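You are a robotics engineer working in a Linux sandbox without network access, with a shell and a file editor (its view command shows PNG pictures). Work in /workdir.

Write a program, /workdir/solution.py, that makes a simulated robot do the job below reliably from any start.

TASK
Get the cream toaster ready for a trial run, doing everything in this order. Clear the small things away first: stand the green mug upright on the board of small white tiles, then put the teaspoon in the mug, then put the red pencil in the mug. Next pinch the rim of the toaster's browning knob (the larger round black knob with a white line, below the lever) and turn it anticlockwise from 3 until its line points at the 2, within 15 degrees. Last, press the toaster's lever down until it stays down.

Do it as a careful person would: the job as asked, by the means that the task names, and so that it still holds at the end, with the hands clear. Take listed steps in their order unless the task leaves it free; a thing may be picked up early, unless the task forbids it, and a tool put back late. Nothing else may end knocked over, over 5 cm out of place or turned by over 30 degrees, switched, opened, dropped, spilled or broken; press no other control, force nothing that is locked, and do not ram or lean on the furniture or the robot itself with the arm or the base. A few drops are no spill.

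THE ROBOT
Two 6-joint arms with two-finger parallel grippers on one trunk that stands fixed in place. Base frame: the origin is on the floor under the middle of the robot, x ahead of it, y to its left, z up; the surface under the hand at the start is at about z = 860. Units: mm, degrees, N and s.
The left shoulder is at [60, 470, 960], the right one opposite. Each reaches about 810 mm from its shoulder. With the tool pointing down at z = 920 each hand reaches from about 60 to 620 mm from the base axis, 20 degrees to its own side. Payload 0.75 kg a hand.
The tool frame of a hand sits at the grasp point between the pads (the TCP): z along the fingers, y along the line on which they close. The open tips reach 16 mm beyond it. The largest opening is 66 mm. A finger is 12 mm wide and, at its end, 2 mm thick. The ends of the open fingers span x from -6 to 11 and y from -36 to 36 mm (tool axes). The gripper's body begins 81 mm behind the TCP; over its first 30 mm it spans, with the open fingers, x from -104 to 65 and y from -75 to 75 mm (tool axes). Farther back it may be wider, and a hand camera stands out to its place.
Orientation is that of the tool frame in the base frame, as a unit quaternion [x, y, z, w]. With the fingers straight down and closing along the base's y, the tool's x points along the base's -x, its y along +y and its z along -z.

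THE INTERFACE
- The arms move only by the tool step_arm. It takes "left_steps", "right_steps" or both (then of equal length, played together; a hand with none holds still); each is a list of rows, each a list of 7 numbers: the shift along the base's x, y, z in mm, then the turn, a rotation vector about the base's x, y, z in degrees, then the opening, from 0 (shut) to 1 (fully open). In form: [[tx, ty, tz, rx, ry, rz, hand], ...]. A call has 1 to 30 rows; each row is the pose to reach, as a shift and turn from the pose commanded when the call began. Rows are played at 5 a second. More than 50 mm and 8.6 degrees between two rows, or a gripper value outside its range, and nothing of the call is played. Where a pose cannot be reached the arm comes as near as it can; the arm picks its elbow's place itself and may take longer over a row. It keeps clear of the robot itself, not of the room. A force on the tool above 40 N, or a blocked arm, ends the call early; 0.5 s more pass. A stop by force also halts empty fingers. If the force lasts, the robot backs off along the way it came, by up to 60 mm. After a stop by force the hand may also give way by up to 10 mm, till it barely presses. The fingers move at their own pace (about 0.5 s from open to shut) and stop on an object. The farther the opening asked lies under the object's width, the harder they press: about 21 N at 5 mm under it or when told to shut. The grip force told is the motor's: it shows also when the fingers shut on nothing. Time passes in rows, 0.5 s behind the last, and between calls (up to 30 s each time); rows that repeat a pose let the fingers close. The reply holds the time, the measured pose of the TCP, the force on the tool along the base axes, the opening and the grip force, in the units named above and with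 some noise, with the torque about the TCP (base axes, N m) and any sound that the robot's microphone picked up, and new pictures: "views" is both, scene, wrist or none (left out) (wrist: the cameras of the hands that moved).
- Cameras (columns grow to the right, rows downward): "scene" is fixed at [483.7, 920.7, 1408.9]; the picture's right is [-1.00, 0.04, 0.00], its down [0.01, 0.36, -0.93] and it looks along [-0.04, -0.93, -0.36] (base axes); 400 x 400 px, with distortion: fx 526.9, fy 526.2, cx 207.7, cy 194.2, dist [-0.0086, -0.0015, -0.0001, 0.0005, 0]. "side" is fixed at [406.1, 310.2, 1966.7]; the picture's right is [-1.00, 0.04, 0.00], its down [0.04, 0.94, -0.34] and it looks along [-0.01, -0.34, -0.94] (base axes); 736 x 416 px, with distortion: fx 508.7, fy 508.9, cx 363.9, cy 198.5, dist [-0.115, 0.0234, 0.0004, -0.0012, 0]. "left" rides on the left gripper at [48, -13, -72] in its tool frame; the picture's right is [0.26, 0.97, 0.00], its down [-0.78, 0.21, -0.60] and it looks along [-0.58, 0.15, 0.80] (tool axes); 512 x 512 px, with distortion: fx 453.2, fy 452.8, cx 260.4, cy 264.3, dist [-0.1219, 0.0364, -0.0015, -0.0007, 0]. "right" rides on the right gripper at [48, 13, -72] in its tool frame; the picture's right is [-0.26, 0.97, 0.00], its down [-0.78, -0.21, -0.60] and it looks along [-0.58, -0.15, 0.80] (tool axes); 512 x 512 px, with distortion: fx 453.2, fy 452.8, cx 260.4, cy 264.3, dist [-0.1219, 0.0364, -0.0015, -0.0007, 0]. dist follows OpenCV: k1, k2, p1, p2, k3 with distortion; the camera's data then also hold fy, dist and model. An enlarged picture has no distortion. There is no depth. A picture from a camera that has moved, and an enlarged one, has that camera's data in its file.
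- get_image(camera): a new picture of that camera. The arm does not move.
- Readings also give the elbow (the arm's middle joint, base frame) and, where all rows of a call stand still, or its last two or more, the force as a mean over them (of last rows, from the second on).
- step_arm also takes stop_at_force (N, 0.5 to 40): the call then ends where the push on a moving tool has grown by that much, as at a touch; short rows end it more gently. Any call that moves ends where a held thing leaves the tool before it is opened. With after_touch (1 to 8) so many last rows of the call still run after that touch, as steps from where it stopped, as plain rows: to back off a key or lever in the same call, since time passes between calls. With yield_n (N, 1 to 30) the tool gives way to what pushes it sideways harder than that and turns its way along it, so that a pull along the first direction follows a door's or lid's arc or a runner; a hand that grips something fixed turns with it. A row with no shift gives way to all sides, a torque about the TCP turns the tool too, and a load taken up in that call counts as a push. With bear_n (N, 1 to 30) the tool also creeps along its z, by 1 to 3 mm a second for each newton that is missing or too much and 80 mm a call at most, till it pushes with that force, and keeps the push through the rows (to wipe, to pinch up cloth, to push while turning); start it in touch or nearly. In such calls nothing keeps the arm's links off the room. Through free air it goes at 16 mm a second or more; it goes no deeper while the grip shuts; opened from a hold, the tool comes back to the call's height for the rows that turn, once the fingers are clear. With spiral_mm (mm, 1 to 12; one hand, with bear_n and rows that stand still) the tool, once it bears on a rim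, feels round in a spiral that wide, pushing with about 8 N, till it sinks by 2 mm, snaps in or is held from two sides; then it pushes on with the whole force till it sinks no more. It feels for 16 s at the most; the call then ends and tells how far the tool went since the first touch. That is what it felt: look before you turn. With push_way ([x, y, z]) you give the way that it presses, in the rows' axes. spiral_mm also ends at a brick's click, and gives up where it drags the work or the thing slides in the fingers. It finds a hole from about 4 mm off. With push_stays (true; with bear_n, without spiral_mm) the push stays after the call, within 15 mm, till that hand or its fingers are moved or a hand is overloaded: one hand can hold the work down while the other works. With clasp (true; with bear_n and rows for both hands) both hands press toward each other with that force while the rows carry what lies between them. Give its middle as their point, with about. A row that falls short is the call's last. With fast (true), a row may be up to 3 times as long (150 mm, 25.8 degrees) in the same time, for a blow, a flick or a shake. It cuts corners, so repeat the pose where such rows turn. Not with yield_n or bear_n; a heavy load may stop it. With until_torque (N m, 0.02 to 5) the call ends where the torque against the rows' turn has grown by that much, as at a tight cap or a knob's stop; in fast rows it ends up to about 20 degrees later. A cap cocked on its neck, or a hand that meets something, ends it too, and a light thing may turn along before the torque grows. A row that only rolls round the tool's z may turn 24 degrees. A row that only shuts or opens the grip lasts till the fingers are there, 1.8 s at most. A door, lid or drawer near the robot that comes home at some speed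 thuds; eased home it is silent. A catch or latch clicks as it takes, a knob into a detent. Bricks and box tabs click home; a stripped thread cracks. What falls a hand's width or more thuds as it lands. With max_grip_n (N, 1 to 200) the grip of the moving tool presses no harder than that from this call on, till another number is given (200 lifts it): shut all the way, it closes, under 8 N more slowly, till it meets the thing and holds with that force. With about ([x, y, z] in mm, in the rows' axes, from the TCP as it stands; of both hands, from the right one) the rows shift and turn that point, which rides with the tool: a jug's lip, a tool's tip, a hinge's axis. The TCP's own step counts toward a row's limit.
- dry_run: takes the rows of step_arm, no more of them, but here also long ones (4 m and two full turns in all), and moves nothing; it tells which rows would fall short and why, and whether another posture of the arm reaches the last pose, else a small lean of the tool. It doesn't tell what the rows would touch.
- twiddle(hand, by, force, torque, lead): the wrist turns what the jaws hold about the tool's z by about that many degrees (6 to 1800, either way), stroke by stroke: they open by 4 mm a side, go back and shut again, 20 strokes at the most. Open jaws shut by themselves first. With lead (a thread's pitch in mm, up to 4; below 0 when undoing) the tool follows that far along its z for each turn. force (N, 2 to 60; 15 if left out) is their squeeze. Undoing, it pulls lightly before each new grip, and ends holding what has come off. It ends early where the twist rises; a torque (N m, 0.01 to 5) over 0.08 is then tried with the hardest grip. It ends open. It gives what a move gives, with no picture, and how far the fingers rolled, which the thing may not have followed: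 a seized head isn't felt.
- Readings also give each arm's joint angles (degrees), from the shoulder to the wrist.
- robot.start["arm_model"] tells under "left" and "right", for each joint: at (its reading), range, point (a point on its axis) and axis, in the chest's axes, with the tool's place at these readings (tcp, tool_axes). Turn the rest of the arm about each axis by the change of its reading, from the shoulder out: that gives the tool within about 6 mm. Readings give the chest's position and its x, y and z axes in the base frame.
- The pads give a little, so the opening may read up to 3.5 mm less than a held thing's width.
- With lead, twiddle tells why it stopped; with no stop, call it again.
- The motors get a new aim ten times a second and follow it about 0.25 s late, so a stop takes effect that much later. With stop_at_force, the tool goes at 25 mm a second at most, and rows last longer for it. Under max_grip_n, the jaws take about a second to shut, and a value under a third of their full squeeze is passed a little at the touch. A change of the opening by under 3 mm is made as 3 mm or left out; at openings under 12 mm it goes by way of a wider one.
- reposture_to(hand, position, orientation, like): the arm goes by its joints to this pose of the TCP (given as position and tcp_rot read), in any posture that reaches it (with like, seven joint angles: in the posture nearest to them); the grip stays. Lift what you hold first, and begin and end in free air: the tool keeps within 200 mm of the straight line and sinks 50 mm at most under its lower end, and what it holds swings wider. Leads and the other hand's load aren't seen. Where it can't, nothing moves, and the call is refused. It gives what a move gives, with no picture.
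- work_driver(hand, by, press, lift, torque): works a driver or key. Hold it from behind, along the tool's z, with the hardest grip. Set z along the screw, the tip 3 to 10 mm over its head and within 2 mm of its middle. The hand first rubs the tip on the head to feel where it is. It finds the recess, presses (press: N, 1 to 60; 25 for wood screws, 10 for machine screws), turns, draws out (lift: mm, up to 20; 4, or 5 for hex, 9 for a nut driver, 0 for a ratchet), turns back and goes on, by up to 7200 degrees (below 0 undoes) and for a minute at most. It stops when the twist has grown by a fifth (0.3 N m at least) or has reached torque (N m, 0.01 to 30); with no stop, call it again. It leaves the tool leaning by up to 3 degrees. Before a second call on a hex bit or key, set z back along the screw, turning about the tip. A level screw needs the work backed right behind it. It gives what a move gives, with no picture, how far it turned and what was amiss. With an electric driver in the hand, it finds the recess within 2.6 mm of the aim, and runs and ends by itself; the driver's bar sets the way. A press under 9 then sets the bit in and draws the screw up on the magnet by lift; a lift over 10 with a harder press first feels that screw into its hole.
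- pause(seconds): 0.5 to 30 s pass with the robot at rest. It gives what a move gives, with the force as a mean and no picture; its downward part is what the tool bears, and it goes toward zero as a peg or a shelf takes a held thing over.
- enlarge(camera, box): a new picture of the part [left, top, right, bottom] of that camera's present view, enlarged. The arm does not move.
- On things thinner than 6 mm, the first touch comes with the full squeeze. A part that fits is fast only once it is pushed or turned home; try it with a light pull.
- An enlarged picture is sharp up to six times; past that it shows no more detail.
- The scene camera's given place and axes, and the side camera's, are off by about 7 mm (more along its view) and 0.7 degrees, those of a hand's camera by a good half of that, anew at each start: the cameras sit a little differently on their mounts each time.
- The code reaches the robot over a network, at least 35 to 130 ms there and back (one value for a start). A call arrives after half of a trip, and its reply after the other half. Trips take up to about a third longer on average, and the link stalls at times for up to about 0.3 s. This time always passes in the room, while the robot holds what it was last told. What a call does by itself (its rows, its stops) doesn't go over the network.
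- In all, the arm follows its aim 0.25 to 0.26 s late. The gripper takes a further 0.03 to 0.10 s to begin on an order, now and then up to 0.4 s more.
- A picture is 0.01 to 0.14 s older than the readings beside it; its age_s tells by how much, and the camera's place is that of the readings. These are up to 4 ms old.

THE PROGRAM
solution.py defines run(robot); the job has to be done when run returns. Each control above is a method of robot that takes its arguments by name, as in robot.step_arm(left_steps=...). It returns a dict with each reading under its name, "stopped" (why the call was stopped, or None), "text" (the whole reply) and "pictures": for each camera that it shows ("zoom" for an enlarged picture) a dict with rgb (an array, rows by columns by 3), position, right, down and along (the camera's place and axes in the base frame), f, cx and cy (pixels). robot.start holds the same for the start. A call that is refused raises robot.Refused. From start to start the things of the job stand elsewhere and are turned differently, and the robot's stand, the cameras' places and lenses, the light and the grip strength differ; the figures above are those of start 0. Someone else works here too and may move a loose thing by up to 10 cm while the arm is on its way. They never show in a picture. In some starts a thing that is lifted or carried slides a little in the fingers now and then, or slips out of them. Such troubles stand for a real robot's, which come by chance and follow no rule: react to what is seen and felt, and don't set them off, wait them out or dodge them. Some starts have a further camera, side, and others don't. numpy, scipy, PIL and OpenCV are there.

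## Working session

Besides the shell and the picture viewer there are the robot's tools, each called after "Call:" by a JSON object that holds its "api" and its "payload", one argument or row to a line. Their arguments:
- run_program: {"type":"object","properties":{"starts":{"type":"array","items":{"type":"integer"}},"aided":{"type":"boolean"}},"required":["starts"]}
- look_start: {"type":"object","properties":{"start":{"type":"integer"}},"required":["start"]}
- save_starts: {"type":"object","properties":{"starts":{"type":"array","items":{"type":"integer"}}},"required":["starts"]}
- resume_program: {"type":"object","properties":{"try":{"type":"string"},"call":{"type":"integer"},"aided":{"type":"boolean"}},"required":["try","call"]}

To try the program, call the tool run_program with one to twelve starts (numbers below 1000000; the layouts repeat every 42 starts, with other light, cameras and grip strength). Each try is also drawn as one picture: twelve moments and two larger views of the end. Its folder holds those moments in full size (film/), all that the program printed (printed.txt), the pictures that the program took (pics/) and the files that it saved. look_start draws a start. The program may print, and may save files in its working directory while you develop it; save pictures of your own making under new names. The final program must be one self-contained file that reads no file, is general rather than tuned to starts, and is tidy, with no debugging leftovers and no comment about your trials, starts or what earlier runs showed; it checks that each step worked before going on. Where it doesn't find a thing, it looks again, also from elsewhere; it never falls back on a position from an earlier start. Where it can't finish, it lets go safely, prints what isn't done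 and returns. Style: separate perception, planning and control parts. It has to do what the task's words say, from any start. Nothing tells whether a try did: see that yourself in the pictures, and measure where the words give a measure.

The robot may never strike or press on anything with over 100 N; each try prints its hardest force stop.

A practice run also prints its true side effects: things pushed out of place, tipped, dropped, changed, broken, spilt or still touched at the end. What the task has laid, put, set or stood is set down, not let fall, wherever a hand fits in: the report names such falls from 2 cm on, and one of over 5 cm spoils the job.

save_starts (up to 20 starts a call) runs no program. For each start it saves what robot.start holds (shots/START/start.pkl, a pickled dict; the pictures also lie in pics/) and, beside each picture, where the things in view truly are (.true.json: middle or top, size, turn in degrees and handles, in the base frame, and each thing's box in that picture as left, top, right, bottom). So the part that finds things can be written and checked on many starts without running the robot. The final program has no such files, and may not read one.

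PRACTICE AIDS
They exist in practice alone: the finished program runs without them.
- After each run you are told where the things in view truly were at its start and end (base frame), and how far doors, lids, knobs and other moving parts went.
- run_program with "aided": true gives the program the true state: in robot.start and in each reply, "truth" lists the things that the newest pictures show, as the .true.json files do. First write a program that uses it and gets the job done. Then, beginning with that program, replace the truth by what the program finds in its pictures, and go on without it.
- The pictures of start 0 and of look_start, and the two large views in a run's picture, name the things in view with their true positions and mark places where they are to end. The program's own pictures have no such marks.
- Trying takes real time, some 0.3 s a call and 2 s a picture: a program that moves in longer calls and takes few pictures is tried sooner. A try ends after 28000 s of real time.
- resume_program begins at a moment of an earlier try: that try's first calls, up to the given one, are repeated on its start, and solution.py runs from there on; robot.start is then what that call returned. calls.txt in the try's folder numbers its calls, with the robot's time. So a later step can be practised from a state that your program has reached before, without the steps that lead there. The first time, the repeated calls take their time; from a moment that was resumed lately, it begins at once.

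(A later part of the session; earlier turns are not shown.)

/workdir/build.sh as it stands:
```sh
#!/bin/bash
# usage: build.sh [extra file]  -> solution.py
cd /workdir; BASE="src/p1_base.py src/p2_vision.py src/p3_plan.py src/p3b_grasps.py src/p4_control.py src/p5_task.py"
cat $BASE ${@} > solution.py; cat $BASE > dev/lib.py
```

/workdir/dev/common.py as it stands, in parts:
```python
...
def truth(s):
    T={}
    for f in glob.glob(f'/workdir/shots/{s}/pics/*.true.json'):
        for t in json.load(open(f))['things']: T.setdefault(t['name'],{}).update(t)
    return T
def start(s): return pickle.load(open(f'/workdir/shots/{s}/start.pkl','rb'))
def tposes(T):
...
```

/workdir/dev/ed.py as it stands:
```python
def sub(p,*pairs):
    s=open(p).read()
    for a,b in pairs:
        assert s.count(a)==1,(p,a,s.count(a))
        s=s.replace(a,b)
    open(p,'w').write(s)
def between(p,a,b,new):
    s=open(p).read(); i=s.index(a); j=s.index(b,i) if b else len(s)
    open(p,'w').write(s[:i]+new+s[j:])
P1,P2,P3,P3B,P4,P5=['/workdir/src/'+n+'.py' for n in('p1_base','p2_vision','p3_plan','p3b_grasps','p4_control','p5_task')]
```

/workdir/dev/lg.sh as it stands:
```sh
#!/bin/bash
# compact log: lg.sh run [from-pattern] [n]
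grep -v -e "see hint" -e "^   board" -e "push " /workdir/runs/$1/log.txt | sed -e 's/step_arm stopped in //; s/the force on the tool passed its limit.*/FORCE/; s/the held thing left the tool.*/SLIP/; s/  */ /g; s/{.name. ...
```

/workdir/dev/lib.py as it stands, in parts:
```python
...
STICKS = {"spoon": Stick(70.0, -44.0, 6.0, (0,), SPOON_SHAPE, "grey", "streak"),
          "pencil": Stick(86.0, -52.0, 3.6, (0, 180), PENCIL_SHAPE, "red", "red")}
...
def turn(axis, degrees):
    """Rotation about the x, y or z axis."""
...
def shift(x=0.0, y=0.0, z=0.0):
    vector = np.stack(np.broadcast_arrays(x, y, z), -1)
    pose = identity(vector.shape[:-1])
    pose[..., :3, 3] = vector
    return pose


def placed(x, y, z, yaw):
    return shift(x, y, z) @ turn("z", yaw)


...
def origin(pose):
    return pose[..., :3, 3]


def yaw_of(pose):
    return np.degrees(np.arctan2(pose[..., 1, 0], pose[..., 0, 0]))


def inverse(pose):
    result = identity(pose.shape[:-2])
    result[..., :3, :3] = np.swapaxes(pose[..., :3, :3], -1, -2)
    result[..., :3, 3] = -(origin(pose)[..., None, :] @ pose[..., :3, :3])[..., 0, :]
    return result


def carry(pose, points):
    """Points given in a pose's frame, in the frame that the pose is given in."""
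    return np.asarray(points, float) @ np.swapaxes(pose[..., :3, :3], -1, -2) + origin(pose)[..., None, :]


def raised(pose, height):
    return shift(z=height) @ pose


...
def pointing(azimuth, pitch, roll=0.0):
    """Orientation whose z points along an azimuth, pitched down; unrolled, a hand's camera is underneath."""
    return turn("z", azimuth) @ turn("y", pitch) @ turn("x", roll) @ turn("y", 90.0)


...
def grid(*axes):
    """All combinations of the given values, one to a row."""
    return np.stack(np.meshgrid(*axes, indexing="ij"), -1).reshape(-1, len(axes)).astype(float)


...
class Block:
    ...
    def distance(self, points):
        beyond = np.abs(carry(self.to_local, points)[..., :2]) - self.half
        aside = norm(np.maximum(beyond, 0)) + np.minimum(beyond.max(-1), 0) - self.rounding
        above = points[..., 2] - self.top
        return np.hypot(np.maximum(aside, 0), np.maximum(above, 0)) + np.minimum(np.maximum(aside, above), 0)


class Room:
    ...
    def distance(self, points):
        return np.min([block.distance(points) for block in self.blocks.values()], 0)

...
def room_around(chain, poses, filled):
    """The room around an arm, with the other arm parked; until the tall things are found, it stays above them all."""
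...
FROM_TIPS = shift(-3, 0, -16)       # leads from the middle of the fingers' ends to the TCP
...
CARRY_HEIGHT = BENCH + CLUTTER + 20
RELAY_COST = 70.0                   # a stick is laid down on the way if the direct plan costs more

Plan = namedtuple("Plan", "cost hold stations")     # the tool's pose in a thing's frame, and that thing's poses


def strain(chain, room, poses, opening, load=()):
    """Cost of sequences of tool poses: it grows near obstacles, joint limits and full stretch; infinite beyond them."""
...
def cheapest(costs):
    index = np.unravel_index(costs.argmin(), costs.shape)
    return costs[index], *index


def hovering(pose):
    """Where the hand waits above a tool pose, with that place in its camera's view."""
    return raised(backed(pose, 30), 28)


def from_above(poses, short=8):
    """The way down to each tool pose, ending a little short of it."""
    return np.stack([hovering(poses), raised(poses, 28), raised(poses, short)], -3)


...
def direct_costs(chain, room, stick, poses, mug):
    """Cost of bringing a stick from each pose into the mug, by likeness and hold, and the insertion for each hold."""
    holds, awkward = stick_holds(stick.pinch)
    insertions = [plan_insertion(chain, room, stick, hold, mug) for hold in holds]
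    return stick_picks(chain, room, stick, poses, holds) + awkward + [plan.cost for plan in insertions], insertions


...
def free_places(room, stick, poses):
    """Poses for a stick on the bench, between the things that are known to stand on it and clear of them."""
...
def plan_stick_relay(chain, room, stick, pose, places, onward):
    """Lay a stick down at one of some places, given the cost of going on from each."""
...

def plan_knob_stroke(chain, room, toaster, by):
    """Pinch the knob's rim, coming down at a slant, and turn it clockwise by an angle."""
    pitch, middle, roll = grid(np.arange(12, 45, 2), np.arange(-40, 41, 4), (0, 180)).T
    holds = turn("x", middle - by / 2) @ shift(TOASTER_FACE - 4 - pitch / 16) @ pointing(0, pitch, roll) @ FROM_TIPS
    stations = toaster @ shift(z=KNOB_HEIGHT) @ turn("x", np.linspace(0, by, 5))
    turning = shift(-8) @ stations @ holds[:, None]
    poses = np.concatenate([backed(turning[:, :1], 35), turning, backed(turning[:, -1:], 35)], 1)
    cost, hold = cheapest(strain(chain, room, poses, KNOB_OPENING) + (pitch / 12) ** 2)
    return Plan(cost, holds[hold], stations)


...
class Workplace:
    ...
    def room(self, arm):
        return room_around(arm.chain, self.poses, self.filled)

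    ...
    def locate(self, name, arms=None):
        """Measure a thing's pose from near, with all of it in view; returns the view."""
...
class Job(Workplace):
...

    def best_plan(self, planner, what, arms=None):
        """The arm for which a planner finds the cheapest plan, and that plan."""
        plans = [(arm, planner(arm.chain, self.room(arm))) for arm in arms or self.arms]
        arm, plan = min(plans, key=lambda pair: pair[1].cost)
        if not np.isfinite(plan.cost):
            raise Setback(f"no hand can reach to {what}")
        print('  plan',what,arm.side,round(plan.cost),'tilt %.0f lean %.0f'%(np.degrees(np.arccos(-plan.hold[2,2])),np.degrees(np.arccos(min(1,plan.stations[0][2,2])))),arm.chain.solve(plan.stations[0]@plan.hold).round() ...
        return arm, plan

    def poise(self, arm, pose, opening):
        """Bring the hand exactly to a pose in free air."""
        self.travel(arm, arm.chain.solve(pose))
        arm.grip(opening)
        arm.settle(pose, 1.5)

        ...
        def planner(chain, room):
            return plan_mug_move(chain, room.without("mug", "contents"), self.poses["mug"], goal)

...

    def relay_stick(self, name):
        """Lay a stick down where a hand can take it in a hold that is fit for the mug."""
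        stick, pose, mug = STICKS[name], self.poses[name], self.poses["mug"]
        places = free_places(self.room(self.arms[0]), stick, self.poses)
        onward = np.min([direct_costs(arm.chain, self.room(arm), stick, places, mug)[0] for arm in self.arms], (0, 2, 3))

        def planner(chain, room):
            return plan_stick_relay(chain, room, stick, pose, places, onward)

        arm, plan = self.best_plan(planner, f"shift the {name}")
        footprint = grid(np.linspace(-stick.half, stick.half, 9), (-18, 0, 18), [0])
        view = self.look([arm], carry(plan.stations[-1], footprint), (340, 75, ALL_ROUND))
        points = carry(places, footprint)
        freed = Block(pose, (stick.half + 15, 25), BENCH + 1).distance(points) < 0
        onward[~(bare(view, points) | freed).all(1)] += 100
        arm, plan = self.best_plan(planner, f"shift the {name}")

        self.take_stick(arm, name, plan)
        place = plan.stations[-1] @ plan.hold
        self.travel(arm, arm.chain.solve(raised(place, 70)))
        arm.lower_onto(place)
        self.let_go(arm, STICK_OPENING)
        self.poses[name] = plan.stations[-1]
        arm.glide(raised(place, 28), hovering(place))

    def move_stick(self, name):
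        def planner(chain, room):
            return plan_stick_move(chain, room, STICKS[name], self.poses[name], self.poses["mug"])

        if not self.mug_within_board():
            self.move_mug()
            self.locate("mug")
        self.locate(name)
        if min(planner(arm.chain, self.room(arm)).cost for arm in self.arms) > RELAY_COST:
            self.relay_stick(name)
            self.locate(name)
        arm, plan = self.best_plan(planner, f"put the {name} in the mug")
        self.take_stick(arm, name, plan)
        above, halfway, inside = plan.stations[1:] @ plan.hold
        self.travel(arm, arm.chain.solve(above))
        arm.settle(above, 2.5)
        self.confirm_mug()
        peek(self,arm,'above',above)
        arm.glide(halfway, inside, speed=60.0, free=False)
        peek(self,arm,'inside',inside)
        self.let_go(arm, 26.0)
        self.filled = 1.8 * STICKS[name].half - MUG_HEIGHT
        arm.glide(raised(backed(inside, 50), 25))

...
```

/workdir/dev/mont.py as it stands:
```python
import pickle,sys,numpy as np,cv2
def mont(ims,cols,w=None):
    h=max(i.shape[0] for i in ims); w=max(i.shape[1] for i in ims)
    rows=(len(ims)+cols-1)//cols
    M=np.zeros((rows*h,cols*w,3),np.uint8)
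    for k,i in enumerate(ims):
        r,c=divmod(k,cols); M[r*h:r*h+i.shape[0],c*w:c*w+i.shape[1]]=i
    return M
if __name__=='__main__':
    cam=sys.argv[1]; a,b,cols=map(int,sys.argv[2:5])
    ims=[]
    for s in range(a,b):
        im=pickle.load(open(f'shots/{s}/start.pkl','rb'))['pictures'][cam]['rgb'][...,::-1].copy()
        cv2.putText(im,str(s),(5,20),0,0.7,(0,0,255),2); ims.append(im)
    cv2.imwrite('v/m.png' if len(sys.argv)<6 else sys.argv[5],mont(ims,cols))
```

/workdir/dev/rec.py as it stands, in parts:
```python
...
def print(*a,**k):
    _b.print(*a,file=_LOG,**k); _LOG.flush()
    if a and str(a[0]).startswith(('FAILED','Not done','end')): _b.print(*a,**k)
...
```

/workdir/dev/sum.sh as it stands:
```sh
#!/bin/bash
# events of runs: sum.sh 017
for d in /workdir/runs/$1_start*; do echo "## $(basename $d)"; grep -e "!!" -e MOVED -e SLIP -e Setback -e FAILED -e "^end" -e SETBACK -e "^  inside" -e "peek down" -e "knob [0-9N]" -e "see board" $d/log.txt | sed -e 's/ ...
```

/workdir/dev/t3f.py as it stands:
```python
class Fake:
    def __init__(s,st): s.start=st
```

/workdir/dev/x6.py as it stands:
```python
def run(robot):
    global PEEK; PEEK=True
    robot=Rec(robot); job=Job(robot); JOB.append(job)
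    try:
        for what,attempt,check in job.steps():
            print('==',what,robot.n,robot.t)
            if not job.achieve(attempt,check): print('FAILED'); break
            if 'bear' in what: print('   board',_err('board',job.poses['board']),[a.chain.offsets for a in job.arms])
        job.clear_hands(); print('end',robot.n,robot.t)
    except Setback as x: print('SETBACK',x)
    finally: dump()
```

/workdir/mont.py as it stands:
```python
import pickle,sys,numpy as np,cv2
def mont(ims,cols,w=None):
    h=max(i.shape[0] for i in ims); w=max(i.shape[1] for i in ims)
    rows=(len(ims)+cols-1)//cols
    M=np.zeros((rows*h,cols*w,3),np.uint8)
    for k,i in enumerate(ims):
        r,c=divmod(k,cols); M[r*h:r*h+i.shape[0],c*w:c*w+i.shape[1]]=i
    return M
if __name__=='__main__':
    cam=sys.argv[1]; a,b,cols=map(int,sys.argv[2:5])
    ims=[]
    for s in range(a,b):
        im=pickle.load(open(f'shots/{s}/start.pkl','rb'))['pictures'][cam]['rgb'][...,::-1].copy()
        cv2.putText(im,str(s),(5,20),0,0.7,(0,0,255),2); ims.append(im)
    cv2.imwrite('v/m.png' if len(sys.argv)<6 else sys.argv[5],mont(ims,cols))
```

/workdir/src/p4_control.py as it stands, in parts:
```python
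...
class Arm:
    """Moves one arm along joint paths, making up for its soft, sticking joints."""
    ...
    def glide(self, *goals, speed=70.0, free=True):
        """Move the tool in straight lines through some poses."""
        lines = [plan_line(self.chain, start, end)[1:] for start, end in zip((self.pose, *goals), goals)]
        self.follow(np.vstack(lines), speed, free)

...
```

```bash
cd /workdir/dev; cat > t26.py <<'E'
from common import *
from t3f import Fake
for s,k,P in pickle.load(open('bad0.pkl','rb'))+pickle.load(open('bad1.pkl','rb')):
    P0=tposes(truth(s))
    print(s,k,origin(P0[k])[:2].round(),'->',origin(P[k])[:2].round(),round(yaw_of(P[k])),'toaster',origin(P['toaster'])[:2],'board',origin(P['board'])[:2])
P=tposes(truth(8)); print({k:(origin(p)[:2],round(yaw_of(p))) for k,p in P.items()})
E
python t26.py; ./lg.sh 019_start8 "teaspoon" 24
```

```text
0 mug [626. -24.] -> [670. -12.] -161 toaster [ 551. -219.] board [397. 157.]
2 mug [658. 162.] -> [746. 119.] 0 toaster [602. -60.] board [425. 310.]
20 spoon [429.  -7.] -> [509.  44.] -125 toaster [552. -20.] board [372. 286.]
26 mug [669. 152.] -> [741. 135.] 148 toaster [552. -32.] board [394. 331.]
32 mug [612. -67.] -> [ 661. -107.] 169 toaster [ 551. -280.] board [411.  61.]
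38 mug [663. -95.] -> [701. -12.] 82 toaster [ 551. -277.] board [411.  83.]
38 mug [663. -95.] -> [748. -97.] 82 toaster [ 551. -277.] board [411.  83.]
7 spoon [517.  38.] -> [572. -27.] 66 toaster [602. -79.] board [430. 264.]
7 spoon [517.  38.] -> [604.  83.] 66 toaster [602. -79.] board [430. 264.]
7 spoon [517.  38.] -> [571.  50.] 66 toaster [602. -79.] board [430. 264.]
13 mug [577. 103.] -> [670.  71.] -163 toaster [552. -92.] board [378. 241.]
23 mug [718. 167.] -> [763. 159.] 10 toaster [602. -25.] board [470. 305.]
39 mug [604. -59.] -> [661. -69.] -16 toaster [ 552. -253.] board [380.  16.]
{'mug': (array([523. , 101.2]), 99), 'board': (array([350., 250.]), -90), 'spoon': (array([406., -88.]), -96), 'pencil': (array([ 318., -232.]), 57), 'toaster': (array([481., -80.]), 0)}
== putting the teaspoon in the mug 66 148.4
 see spoon v20l 0.88 d268 el79 [-3. 4.3 0. 1.8]
 plan shift the spoon right 66 tilt 14 lean 0 [ 49. 27. 88. -2. 51. -37.]
 plan shift the spoon right 66 tilt 14 lean 0 [ 49. 27. 88. -2. 51. -37.]
 MOVED spoon [406.0, -88.0, 867.0] [461.0, -51.0, 867.0] calls 72 73 tilt 13 hands [259.1, 602.9, 1189.7] [399.4, -97.2, 944.6]
Setback: the spoon is no longer where it was.
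 see mug v23l 0.71 d317 el68 [-4.2 3.8 0. -1.5]
 inside spoon 0.21 False
 inside spoon 0.27 False
 inside spoon 0.25 False
 see spoon v26l 0.43 d270 el64 [-185.9 15.1 0. -157.3]
 see spoon v27l 0.15 d279 el64 [-248.6 147.1 0. 95.9]
 see spoon v28l 0.78 d258 el72 [-3.8 5.3 0. 3.1]
Setback: no hand can reach to shift the spoon.
 see mug v29l 0.54 d293 el70 [-4.5 1.7 0. 5.3]
 inside spoon 0.22 False
 inside spoon 0.24 False
 inside spoon 0.27 False
 see spoon v32l 0.78 d249 el74 [-2.5 4.9 0. 3. ]
Setback: no hand can reach to shift the spoon.
 see mug v33l 0.53 d302 el69 [-3.3 1.3 0. 4.6]
 inside spoon 0.26 False
 inside spoon 0.29 False
 inside spoon 0.18 False
```

View /workdir/runs/019_start8/film.png

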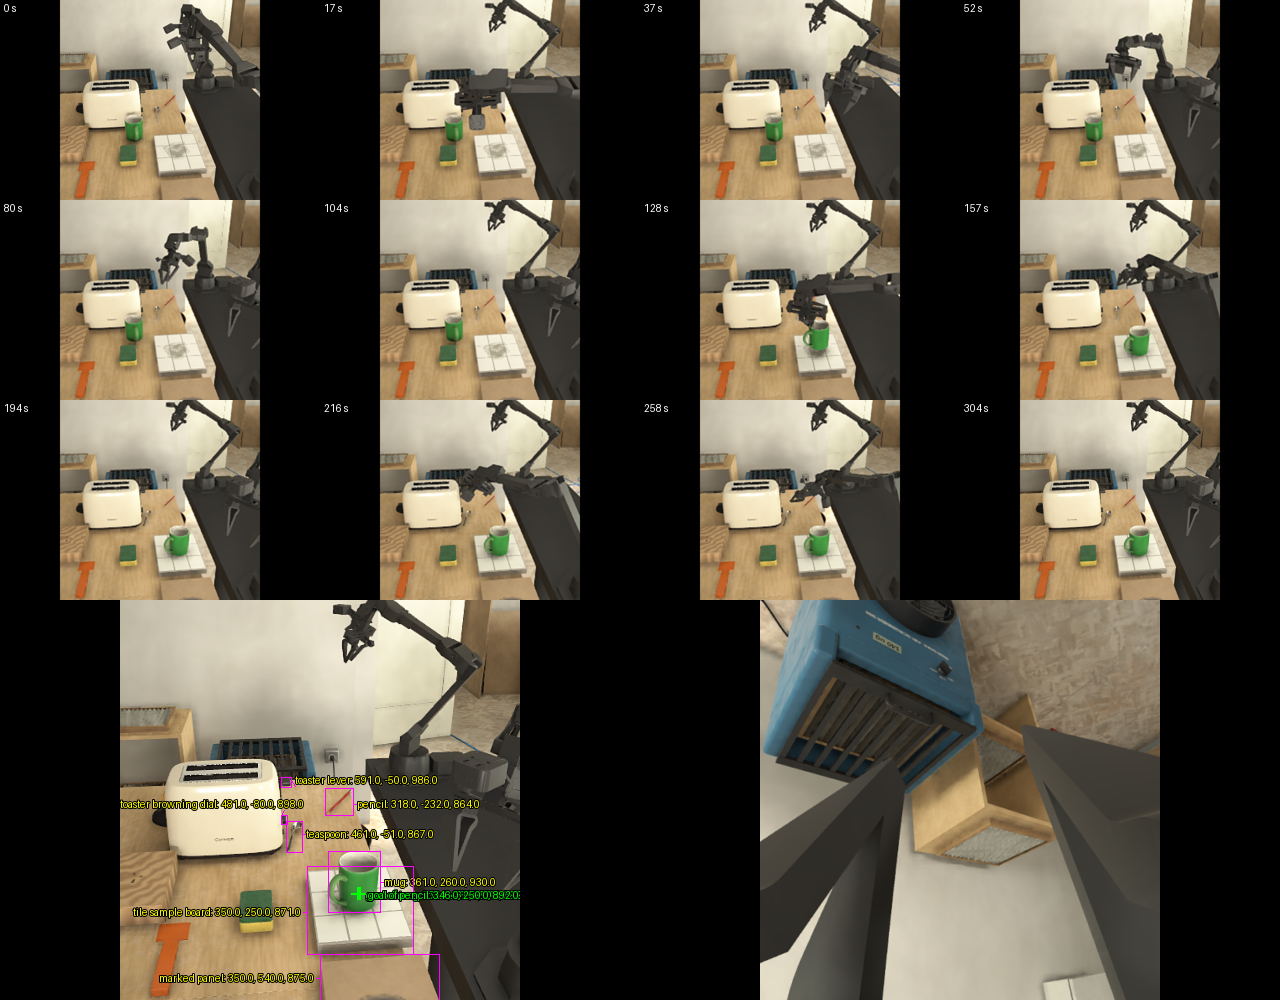

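```bash
cd /workdir/dev; cat > e2.py <<'E'
from ed import *
sub(P3B,('''def plan_knob_stroke(''','''def plan_stick_rake(chain, room, stick, pose):
    """Draw a stick out of a tight place, with the shut fingertips slanting down behind it."""
    side, skew, pitch, roll, along, behind = grid((-90, 90), (-40, -20, 0, 20, 40), np.arange(35, 76, 10),
                                                  (-90, 0, 90, 180), (-25, 0, 25), (4, 8, 12)).T
    ahead = turn("z", side + skew)
    holds = shift(along) @ ahead @ shift(behind, 0, 4) @ pointing(0, pitch, roll) @ FROM_TIPS
    stations = pose @ ahead[:, None] @ shift(-np.linspace(0, RAKE_LENGTH, 3)) @ inverse(ahead)[:, None]
    drawing = stations @ holds[:, None]
    poses = np.concatenate([from_above(drawing[:, 0]), drawing, hovering(drawing[:, -1:])], 1)
    gaps = room.distance(carry(stations[:, 1:], grid(np.linspace(-stick.half, stick.half, 7), [0], [0]))).min(-1)
    awkward = np.maximum(70 - gaps, 0).sum(1) / 2 + np.abs(skew) / 5 + np.abs(along) / 5 + 2 * (12 - behind)
    cost, way = cheapest(strain(chain, room, poses, 0.0) + awkward)
    return Plan(cost, holds[way], stations[way])


def plan_knob_stroke('''),
('''RELAY_COST = 70.0                   # a stick is laid down on the way if the direct plan costs more
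''','''RELAY_COST = 70.0                   # a stick is laid down on the way if the direct plan costs more
RAKE_COST = 120.0                   # and it is first drawn into the open if that saves more than this
RAKE_LENGTH = 80.0
'''))
sub(P5,('''    def best_plan(self''','''    def least_cost(self, planner):
        return min(planner(arm.chain, self.room(arm)).cost for arm in self.arms)

    def best_plan(self'''),
('''    def relay_stick(self, name):
        """Lay a stick down where a hand can take it in a hold that is fit for the mug."""
''','''    def rake_stick(self, name, planner):
        arm, plan = self.best_plan(planner, f"draw the {name} out")
        start, *_, end = plan.stations @ plan.hold
        self.poise(arm, hovering(start), 0.0)
        arm.glide(raised(start, 28), start, end, hovering(end), speed=45.0, free=False)
        self.poses[name] = plan.stations[-1]

    def relay_stick(self, name):
        """Bring a stick to where a hand can take it in a hold that is fit for the mug."""
'''),
('''        arm, plan = self.best_plan(planner, f"shift the {name}")
        footprint''','''        raking = partial(plan_stick_rake, stick=stick, pose=pose)
        if self.least_cost(raking) + RAKE_COST < self.least_cost(planner):
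            return self.rake_stick(name, raking)
        arm, plan = self.best_plan(planner, f"shift the {name}")
        footprint'''),
('''        if min(planner(arm.chain, self.room(arm)).cost for arm in self.arms) > RELAY_COST:
            self.relay_stick(name)
            self.locate(name)
''','''        for _ in range(2):
            if self.least_cost(planner) > RELAY_COST:
                self.relay_stick(name)
                self.locate(name)
'''))
E
python e2.py; cd ..; ./build.sh dev/rec.py dev/x6.py; cd dev; cat > t27.py <<'E'
from common import *
from t3f import Fake
cases=pickle.load(open('bad0.pkl','rb'))+pickle.load(open('bad1.pkl','rb'))
P=tposes(truth(8)); P['mug']=placed(*origin(P['board']),0)
for x,y,a in((461,-51,-105),(472,-51,-90),(470,-100,90),(560,55,0),(560,-150,180),(600,50,180)): cases.append((8,'spoon',dict(P,spoon=placed(x,y,860,a))))
for x,y,a in((478,-51,-90),(560,45,0),(560,-145,0)): cases.append((8,'pencil',dict(P,pencil=placed(x,y,860,a))))
for s,k,P in cases:
    if k=='mug': continue
    C=[Arm(Fake(start(s)),k).chain for k in('left','right')]; S=STICKS[k]; f=0
    pl=[plan_stick_rake(c,room_around(c,P,f),S,P[k]) for c in C]; i=np.argmin([p.cost for p in pl]); p=pl[i]
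    places=free_places(room_around(C[0],P,f),S,P)
    on=np.array([direct_costs(c,room_around(c,P,f),S,places,P['mug'])[0].min((1,2)) for c in C])
    rel=lambda q:min(plan_stick_relay(c,room_around(c,P,f),S,q,places,on.min(0)).cost for c in C)
    print(s,k,origin(P[k])[:2].round(),'relay %.0f rake %.0f'%(rel(P[k]),p.cost),'LR'[i],origin(p.stations[-1])[:2].round(),'then %.0f'%rel(p.stations[-1]),flush=True)
E
timeout 500 python t27.py
```

```text
20 spoon [509.  44.] relay 103 rake 34 L [432.  65.] then 42
7 spoon [572. -27.] relay 173 rake inf L [537.  45.] then 83
7 spoon [604.  83.] relay inf rake 108 L [531. 115.] then 61
7 spoon [571.  50.] relay 126 rake 76 L [498.  82.] then 59
8 spoon [461. -51.] relay inf rake 78 R [381. -58.] then 44
8 spoon [472. -51.] relay inf rake inf L [ 533. -102.] then inf
8 spoon [ 470. -100.] relay 133 rake 84 R [ 390. -100.] then 42
8 spoon [560.  55.] relay inf rake inf L [611. 116.] then 66
8 spoon [ 560. -150.] relay inf rake inf L [ 509. -211.] then 56
8 spoon [600.  50.] relay inf rake inf L [549. -11.] then inf
8 pencil [478. -51.] relay inf rake inf L [ 539. -102.] then inf
8 pencil [560.  45.] relay inf rake inf L [611. 106.] then 71
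8 pencil [ 560. -145.] relay inf rake inf L [611. -84.] then inf
```

```bash
cd /workdir/dev; cat > e3.py <<'E'
from ed import *
sub(P3B,('''    side, skew, pitch, roll, along, behind = grid((-90, 90), (-40, -20, 0, 20, 40), np.arange(35, 76, 10),
                                                  (-90, 0, 90, 180), (-25, 0, 25), (4, 8, 12)).T
''','''    side, skew, pitch, roll, along, behind = grid((-90, 90), np.arange(-60, 61, 20), np.arange(35, 76, 10),
                                                  np.arange(0, 360, 45), np.arange(-50, 51, 25), (0, 5, 10)).T
'''),('2 * (12 - behind)','3 * (10 - behind)'))
E
python e3.py; cd ..; ./build.sh dev/rec.py dev/x6.py; cd dev; time timeout 500 python t27.py
```

```text
20 spoon [509.  44.] relay 103 rake 30 L [432.  65.] then 42
7 spoon [572. -27.] relay 173 rake 51 R [495. -49.] then 79
7 spoon [604.  83.] relay inf rake 73 L [524.  88.] then 70
7 spoon [571.  50.] relay 126 rake 47 L [491.  55.] then 68
8 spoon [461. -51.] relay inf rake 55 R [384. -30.] then 51
8 spoon [472. -51.] relay inf rake 83 R [392. -51.] then 49
8 spoon [ 470. -100.] relay 133 rake 49 R [ 390. -100.] then 42
8 spoon [560.  55.] relay inf rake 61 L [560. 135.] then 47
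8 spoon [ 560. -150.] relay inf rake 59 R [ 560. -230.] then 55
8 spoon [600.  50.] relay inf rake 87 L [600. 130.] then 72
8 pencil [478. -51.] relay inf rake 110 R [398. -51.] then 51
8 pencil [560.  45.] relay inf rake 103 L [560. 125.] then 49
8 pencil [ 560. -145.] relay inf rake 76 R [ 560. -225.] then 68
real	0m29.874s
user	0m28.135s
sys	0m1.542s
```

Call:
{"api": "run_program", "payload": {
  "starts": [8,27,32,39],
  "aided": true
}}

```text
start 8: the program ran to its end; ended at 461 s after 223 calls; force stops 0; side effects: none; picture: runs/021_start8/film.png
truly, at the start (base frame, mm): mug middle [520.0, 120.0, 907.0], turned 99.0 degrees; tile sample board middle [350.0, 250.0, 871.0], turned -90.0 degrees; teaspoon middle [406.0, -88.0, 867.0], turned -96.0 degrees; pencil middle [318.0, -232.0, 864.0], turned 57.0 degrees; toaster browning dial middle [481.0, -80.0, 898.0], turned to 100.0 degrees (shut 0.0, open 250.0); toaster lever middle [591.0, -50.0, 986.0], slid to -0.0 (shut 0.0, open 76.0); toaster cancel button middle [485.0, -20.0, 898.0], slid to -0.0 (shut 0.0, open 2.0); grout sponge middle [550.0, 250.0, 876.0]; toaster middle [622.0, -50.0, 955.0], turned -90.0 degrees
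truly, at the end (base frame, mm): mug middle [364.0, 259.0, 930.0], turned 35.0 degrees; tile sample board middle [350.0, 250.0, 871.0], turned -90.0 degrees; teaspoon middle [372.0, 258.0, 955.0], turned -161.0 degrees; pencil middle [333.0, 224.0, 971.0], turned 65.0 degrees; toaster browning dial middle [484.0, -81.0, 898.0], turned to 50.4 degrees (shut 0.0, open 250.0); toaster lever middle [593.0, -50.0, 911.0], slid to 75.4 (shut 0.0, open 76.0); marked panel middle [350.0, 540.0, 875.0], turned -90.0 degrees; MDF panel middle [350.0, 830.0, 875.0], turned -90.0 degrees
truly, parts that move: toaster browning dial turns from 0 (shut) to 250 (open) degrees: 100 at the start, 46.7 to 100 on the way, 50.4 at the end; toaster lever slides from 0 (shut) to 76 (open) mm: -0 at the start, -0 to 76 on the way, 75.4 at the end; toaster cancel button slides from 0 (shut) to 2 (open) mm: -0 at the start, -0 to -0 on the way, -0 at the end; vacuum lifter plunger slides from 0 (shut) to 20 (open) mm: -0 at the start, -0 to -0 on the way, -0 at the end; vacuum release button slides from 0 (shut) to 4 (open) mm: -0 at the start, -0 to -0 on the way, -0 at the end
end 223 461.0

start 27: the program ran to its end; ended at 458 s after 218 calls; force stops 0; side effects: none; picture: runs/021_start27/film.png
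truly, at the start (base frame, mm): mug middle [596.0, 19.0, 907.0], turned 159.0 degrees; tile sample board middle [438.0, 201.0, 871.0], turned -174.0 degrees; teaspoon middle [318.0, -87.0, 867.0], turned 77.0 degrees; pencil middle [367.0, -233.0, 864.0], turned -146.0 degrees; toaster browning dial middle [552.0, -171.0, 898.0], turned to 100.0 degrees (shut 0.0, open 250.0); toaster lever middle [661.0, -141.0, 986.0], slid to -0.0 (shut 0.0, open 76.0); marked panel middle [420.0, 449.0, 875.0], turned -90.0 degrees; toaster cancel button middle [555.0, -111.0, 898.0], slid to -0.0 (shut 0.0, open 2.0); MDF panel middle [420.0, 739.0, 875.0], turned -90.0 degrees; sanding block middle [620.0, 540.0, 875.0], turned -90.0 degrees
truly, at the end (base frame, mm): mug middle [429.0, 192.0, 930.0], turned -113.0 degrees; tile sample board middle [438.0, 201.0, 871.0], turned -174.0 degrees; teaspoon middle [427.0, 186.0, 954.0], turned 75.0 degrees; pencil middle [433.0, 191.0, 960.0], turned 83.0 degrees; toaster browning dial middle [552.0, -172.0, 898.0], turned to 50.2 degrees (shut 0.0, open 250.0); toaster lever middle [661.0, -141.0, 911.0], slid to 75.4 (shut 0.0, open 76.0); marked panel middle [420.0, 449.0, 875.0], turned -90.0 degrees
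truly, parts that move: toaster browning dial turns from 0 (shut) to 250 (open) degrees: 100 at the start, 50.2 to 100.2 on the way, 50.2 at the end; toaster lever slides from 0 (shut) to 76 (open) mm: -0 at the start, -0 to 75.6 on the way, 75.4 at the end; toaster cancel button slides from 0 (shut) to 2 (open) mm: -0 at the start, -0 to -0 on the way, -0 at the end; vacuum lifter plunger slides from 0 (shut) to 20 (open) mm: -0 at the start, -0 to -0 on the way, -0 at the end; vacuum release button slides from 0 (shut) to 4 (open) mm: -0 at the start, -0 to -0 on the way, -0 at the end
end 218 458.1

start 32: the program ran to its end; ended at 342 s after 174 calls; force stops 0; side effects: none; picture: runs/021_start32/film.png
truly, at the start (base frame, mm): mug middle [593.0, -63.0, 907.0], turned 169.0 degrees; tile sample board middle [411.0, 61.0, 871.0], turned -88.0 degrees; teaspoon middle [400.0, -157.0, 867.0], turned 104.0 degrees; pencil middle [486.0, -310.0, 864.0], turned 89.0 degrees; toaster browning dial middle [551.0, -280.0, 898.0], turned to 100.0 degrees (shut 0.0, open 250.0); toaster lever middle [661.0, -250.0, 986.0], slid to -0.0 (shut 0.0, open 76.0); marked panel middle [420.0, 340.0, 875.0], turned -90.0 degrees; MDF panel middle [420.0, 630.0, 875.0], turned -90.0 degrees; toaster cancel button middle [555.0, -220.0, 898.0], slid to -0.0 (shut 0.0, open 2.0); sanding block middle [620.0, 490.0, 875.0], turned -90.0 degrees
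truly, at the end (base frame, mm): mug middle [395.0, 63.0, 930.0], turned 177.0 degrees; tile sample board middle [411.0, 61.0, 871.0], turned -88.0 degrees; teaspoon middle [436.0, 71.0, 955.0], turned -160.0 degrees; pencil middle [428.0, 73.0, 961.0], turned -130.0 degrees; toaster browning dial middle [552.0, -280.0, 898.0], turned to 50.2 degrees (shut 0.0, open 250.0); toaster lever middle [661.0, -250.0, 911.0], slid to 75.4 (shut 0.0, open 76.0); marked panel middle [420.0, 340.0, 875.0], turned -90.0 degrees
truly, parts that move: toaster browning dial turns from 0 (shut) to 250 (open) degrees: 100 at the start, 50.2 to 100.3 on the way, 50.2 at the end; toaster lever slides from 0 (shut) to 76 (open) mm: -0 at the start, -0 to 76 on the way, 75.4 at the end; toaster cancel button slides from 0 (shut) to 2 (open) mm: -0 at the start, -0 to -0 on the way, -0 at the end; vacuum lifter plunger slides from 0 (shut) to 20 (open) mm: -0 at the start, -0 to -0 on the way, -0 at the end; vacuum release button slides from 0 (shut) to 4 (open) mm: -0 at the start, -0 to -0 on the way, -0 at the end
end 174 342.4

start 39: the program ran to its end; ended at 312 s after 164 calls; force stops 0; side effects: none; picture: runs/021_start39/film.png
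truly, at the start (base frame, mm): mug middle [622.0, -64.0, 907.0], turned -16.0 degrees; tile sample board middle [380.0, 16.0, 871.0], turned -71.0 degrees; teaspoon middle [355.0, -240.0, 867.0], turned 121.0 degrees; pencil middle [404.0, -395.0, 864.0], turned 40.0 degrees; toaster browning dial middle [552.0, -253.0, 898.0], turned to 100.0 degrees (shut 0.0, open 250.0); toaster lever middle [661.0, -223.0, 986.0], slid to -0.0 (shut 0.0, open 76.0); marked panel middle [420.0, 367.0, 875.0], turned -90.0 degrees; MDF panel middle [420.0, 657.0, 875.0], turned -90.0 degrees; toaster cancel button middle [555.0, -193.0, 898.0], slid to -0.0 (shut 0.0, open 2.0); sanding block middle [620.0, 490.0, 875.0], turned -90.0 degrees
truly, at the end (base frame, mm): mug middle [397.0, 18.0, 930.0], turned -6.0 degrees; tile sample board middle [380.0, 16.0, 871.0], turned -71.0 degrees; teaspoon middle [377.0, 41.0, 953.0], turned -76.0 degrees; pencil middle [367.0, 33.0, 960.0], turned -55.0 degrees; toaster browning dial middle [552.0, -253.0, 898.0], turned to 49.8 degrees (shut 0.0, open 250.0); toaster lever middle [661.0, -223.0, 911.0], slid to 75.4 (shut 0.0, open 76.0); MDF panel middle [420.0, 657.0, 875.0], turned -90.0 degrees; marked panel middle [420.0, 367.0, 875.0], turned -90.0 degrees
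truly, parts that move: toaster browning dial turns from 0 (shut) to 250 (open) degrees: 100 at the start, 48.7 to 100 on the way, 49.8 at the end; toaster lever slides from 0 (shut) to 76 (open) mm: -0 at the start, -0 to 76 on the way, 75.4 at the end; toaster cancel button slides from 0 (shut) to 2 (open) mm: -0 at the start, -0 to -0 on the way, -0 at the end; vacuum lifter plunger slides from 0 (shut) to 20 (open) mm: -0 at the start, -0 to -0 on the way, -0 at the end; vacuum release button slides from 0 (shut) to 4 (open) mm: -0 at the start, -0 to -0 on the way, -0 at the end
end 164 312.4
```

```bash
cd /workdir; dev/sum.sh 021; grep -h -B1 eased runs/021*/log.txt | grep -v '^--' | paste - - | sed 's/  */ /g'; dev/lg.sh 021_start8 "teaspoon" 40; grep -e "plan" -e "see mug" -e "see toa" -e "peek" runs/021_start8/log.txt | head -8;  grep -e "plan" -e "see mug" -e "see toa" -e "peek" runs/021_start32/log.txt | head -9
```

```text
## 021_start27
 MOVED mug [596, 19, 907] [613, 27, 916] calls 44 45 tilt 26; down w 5.1 inhand [ 2.5 4.9 -2.9] z [877, 985] tilt 6;Setback: the spoon is no longer where it was.; inside spoon 0.25 False; inside spoon 0.28 False; inside spoon 0.29 False; inside spoon 0.41 True; inside spoon 1 True; inside pencil 1 True; knob 100; knob 50;end 218 458.1;
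## 021_start32
 down w 6.5 inhand [-2.2 -7.7 4.4] z [881, 981] tilt 2; !! call 72 row 8 (right hand): SLIP; SLIP spoon [411.2, -202.8, 951.5] [('mug', [395, 63, 930], 0), ('teaspoon', [398, -170, 867], 13), ('pencil', [486, -310, 864], 0)];Setback: the right arm reports: stopped in row 8 (right hand): SLIP; inside spoon 0.2 False; inside spoon 0.19 False; inside spoon 0.29 False; inside spoon 0.95 True; inside pencil 1 True; knob 100; knob 52;end 174 342.4;
## 021_start39
 MOVED mug [622, -64, 907] [673, -66, 907] calls 32 33 tilt 0;Setback: the mug is no longer where it was.; MOVED mug [673, -66, 907] [692, -62, 930] calls 50 51 tilt 31; down w 4.3 inhand [-5.4 1.9 9.4] z [882, 978] tilt 0; inside spoon 1 True; inside pencil 1 True; knob 102; knob 50;end 164 312.4;
## 021_start8
 MOVED mug [520, 120, 907] [499, 117, 907] calls 40 41 tilt 0; MOVED mug [499, 117, 907] [490, 116, 907] calls 41 42 tilt 0;Setback: the mug is no longer where it was.; down w 4.9 inhand [-3.5 4.3 -0.2] z [882, 979] tilt 1; inside spoon 0.7 True; inside pencil 0.97 True; knob 100;Setback: the fingers did not get hold of the knob.; knob 100; knob 102; knob 48;end 223 461;
 feel -4.0 0.1 1.5	 eased 1.5 [1.9, -1.5, -4.6]
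 feel -7.0 -0.0 -0.2	 eased 0.2 [2.4, 4.2, -2.6]
 feel -3.0 1.4 -0.4	 eased -0.7 [3.0, 1.6, -5.3]
 feel -7.0 0.2 -1.6	 eased -1.8 [2.5, 2.2, -5.1]
 feel -7.0 1.8 -0.1	 eased 0.5 [6.3, -8.7, -0.7]
 feel 0.0 0.8 2.4	 eased 2.9 [6.0, 11.7, -1.5]
 feel -3.0 1.6 -0.5	 eased -0.4 [14.2, 6.5, -0.2]
 feel -7.0 0.1 -0.7	 eased 0.1 [-9.3, -3.1, -5.4]
 feel -7.0 0.1 -1.1	 eased -0.8 [4.4, 0.5, -2.8]
 feel 0.0 1.1 4.9	 eased 5.0 [-0.4, -0.2, -3.8]
 feel -3.0 0.8 0.2	 eased 1.0 [4.8, 1.0, -1.9]
 feel -3.0 1.3 0.8	 eased 1.3 [-0.7, -1.4, -3.5]
 feel -4.0 0.2 -0.9	 eased -0.6 [6.2, -4.5, -1.2]
 feel -7.0 0.1 -1.8	 eased -1.4 [5.8, 5.6, -2.5]
 feel -7.0 0.5 -1.7	 eased -1.4 [-6.3, -9.4, -5.7]
 feel -3.0 1.9 -0.4	 eased 0.2 [-3.1, 6.4, -6.0]
 feel -7.0 0.1 -1.9	 eased -1.6 [-2.3, -0.6, -5.3]
== putting the teaspoon in the mug 75 173.7
 see spoon v21l 0.90 d250 el77 [-2.5 4.3 0. 1.5]
 plan shift the spoon right 66 tilt 14 lean 0 [ 49. 27. 88. -2. 51. -36.]
 plan shift the spoon right 66 tilt 14 lean 0 [ 49. 27. 88. -2. 51. -36.]
 f(-3.0,3.5,-1.8) f(-7.0,0.1,-1.8)
 eased -1.4 [5.8, 5.6, -2.5]
 width 4.3
 peek lifted v24 w 4.3 F [-1. -1. -9.] inhand [ 5.1 -2.1 -1.9] z [930.0, 947.0] tilt 5
 f(-3.0,3.8,-1.2) f(-7.0,0.5,-1.7)
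 eased -1.4 [-6.3, -9.4, -5.7]
 see spoon v25r 0.86 d246 el78 [-4.7 4.1 0. 3.7]
 plan put the spoon in the mug left 24 tilt 10 lean 0 [53. 29. 85. 2. 56. -8.]
 f(-3.0,1.9,-0.4)
 eased 0.2 [-3.1, 6.4, -6.0]
 width 7.6
 peek lifted v27 w 7.7 F [ 1. 1. -8.] inhand [-5.7 1.3 1.5] z [927.0, 950.0] tilt 13
 see confirm mug v28s 0.74 d1126 el37 [-2.6 0.7 0. 4.6]
 peek above v29 w 7.7 F [ 1. -1. -8.] inhand [2. 4.8 6.5] z [1005.0, 1147.0] tilt 82
 peek inside v30 w 7.6 F [ 0. -2. 5.] inhand [1.1 5.1 5.5] z [890.0, 1031.0] tilt 81
 see mug v31l 0.67 d299 el66 [-5.7 2.1 0. 2. ]
 inside spoon 0.7 True
== putting the pencil in the mug 129 282.9
 see pencil v32r 0.96 d259 el81 [-0.3 5.4 0. 0.8]
 plan put the pencil in the mug right 69 tilt 20 lean 0 [ 36. -9. 140. 15. 30. -33.]
 f(-3.0,3.2,-1.8) f(-7.0,0.1,-1.9)
 eased -1.6 [-2.3, -0.6, -5.3]
 width 5.9
 peek lifted v34 w 5.9 F [ 2. -1. -10.] inhand [ 5.3 -3.1 -3. ] z [929.0, 939.0] tilt 1
 see confirm mug v35s 0.72 d1126 el37 [-2.7 0.5 0. 4.6]
 peek above v36 w 5.9 F [1. 6. 4.] inhand [ 4.5 3. -1.1] z [1014.0, 1181.0] tilt 107
 peek inside v37 w 5.4 F [-0. -4. 3.] inhand [ 4.6 4.6 -0.4] z [899.0, 1068.0] tilt 104
 see mug v38l 0.68 d314 el66 [-4.1 3.8 0. -0.9]
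 inside pencil 0.97 True
== turning the knob to 2 157 346.5
 plan turn the knob right 28 tilt 65 lean 0 [ 58. 30. 101. -97. 44. 144.]
 see toaster v39r 0.84 d282 el40 [-5.6 1.5 0. 1.3]
 knob 100.0
 plan turn the knob right 28 tilt 65 lean 0 [ 58. 30. 102. -98. 43. 145.]
 width 0.0
Setback: the fingers did not get hold of the knob.
   see toaster v11r 0.71 d348 el54 [-3.8  3.2  0.   0.9]
   see mug v12r 0.81 d317 el68 [-5.7  4.9  0.  -1.9]
  plan carry the mug left 32 tilt 24 lean 0 [ 33.  34.  64.   7.  59. -17.]
   see mug v14l 0.82 d312 el66 [-2.6  5.9  0.   0.8]
   see mug v15l 0.81 d317 el71 [-3.2  5.8  0.   3.4]
  plan carry the mug left 30 tilt 18 lean 0 [36. 32. 65.  2. 65. -7.]
   peek gripped v17 w 4.9 F [ 19. -14.   2.] inhand [-9.1 -2.1  1.1] z [859.0, 956.0] tilt 1
   peek carried v18 w 4.9 F [16. -9. -1.] inhand [-3.   5.3 -0.4] z [910.0, 1007.0] tilt 1
   see toaster v11r 0.79 d376 el46 [-3.2  0.4  0.   1.3]
   see mug v12r 0.80 d309 el68 [-5.6  0.7  0.  -4.2]
  plan carry the mug right 71 tilt 48 lean 0 [ 42.  41.  60. -17.  33.  23.]
   peek gripped v14 w 6.8 F [3. 3. 7.] inhand [-1.8 -6.   1.7] z [859.0, 956.0] tilt 1
   peek carried v15 w 6.5 F [ -8. -22.  -7.] inhand [-1.3 -5.7  4.8] z [902.0, 1001.0] tilt 2
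   peek down v16 w 6.5 F [ 6. 12. -2.] inhand [-2.2 -7.7  4.4] z [881.0, 981.0] tilt 2
   see mug v17r 0.77 d309 el67 [-7.1 -0.1  0.  -1.5]
  plan put the spoon in the mug right 22 tilt 20 lean 0 [ 29.  20. 101.  24.  56. -89.]
   see mug v22r 0.65 d312 el65 [-6.  -0.7  0.  -2.6]
```

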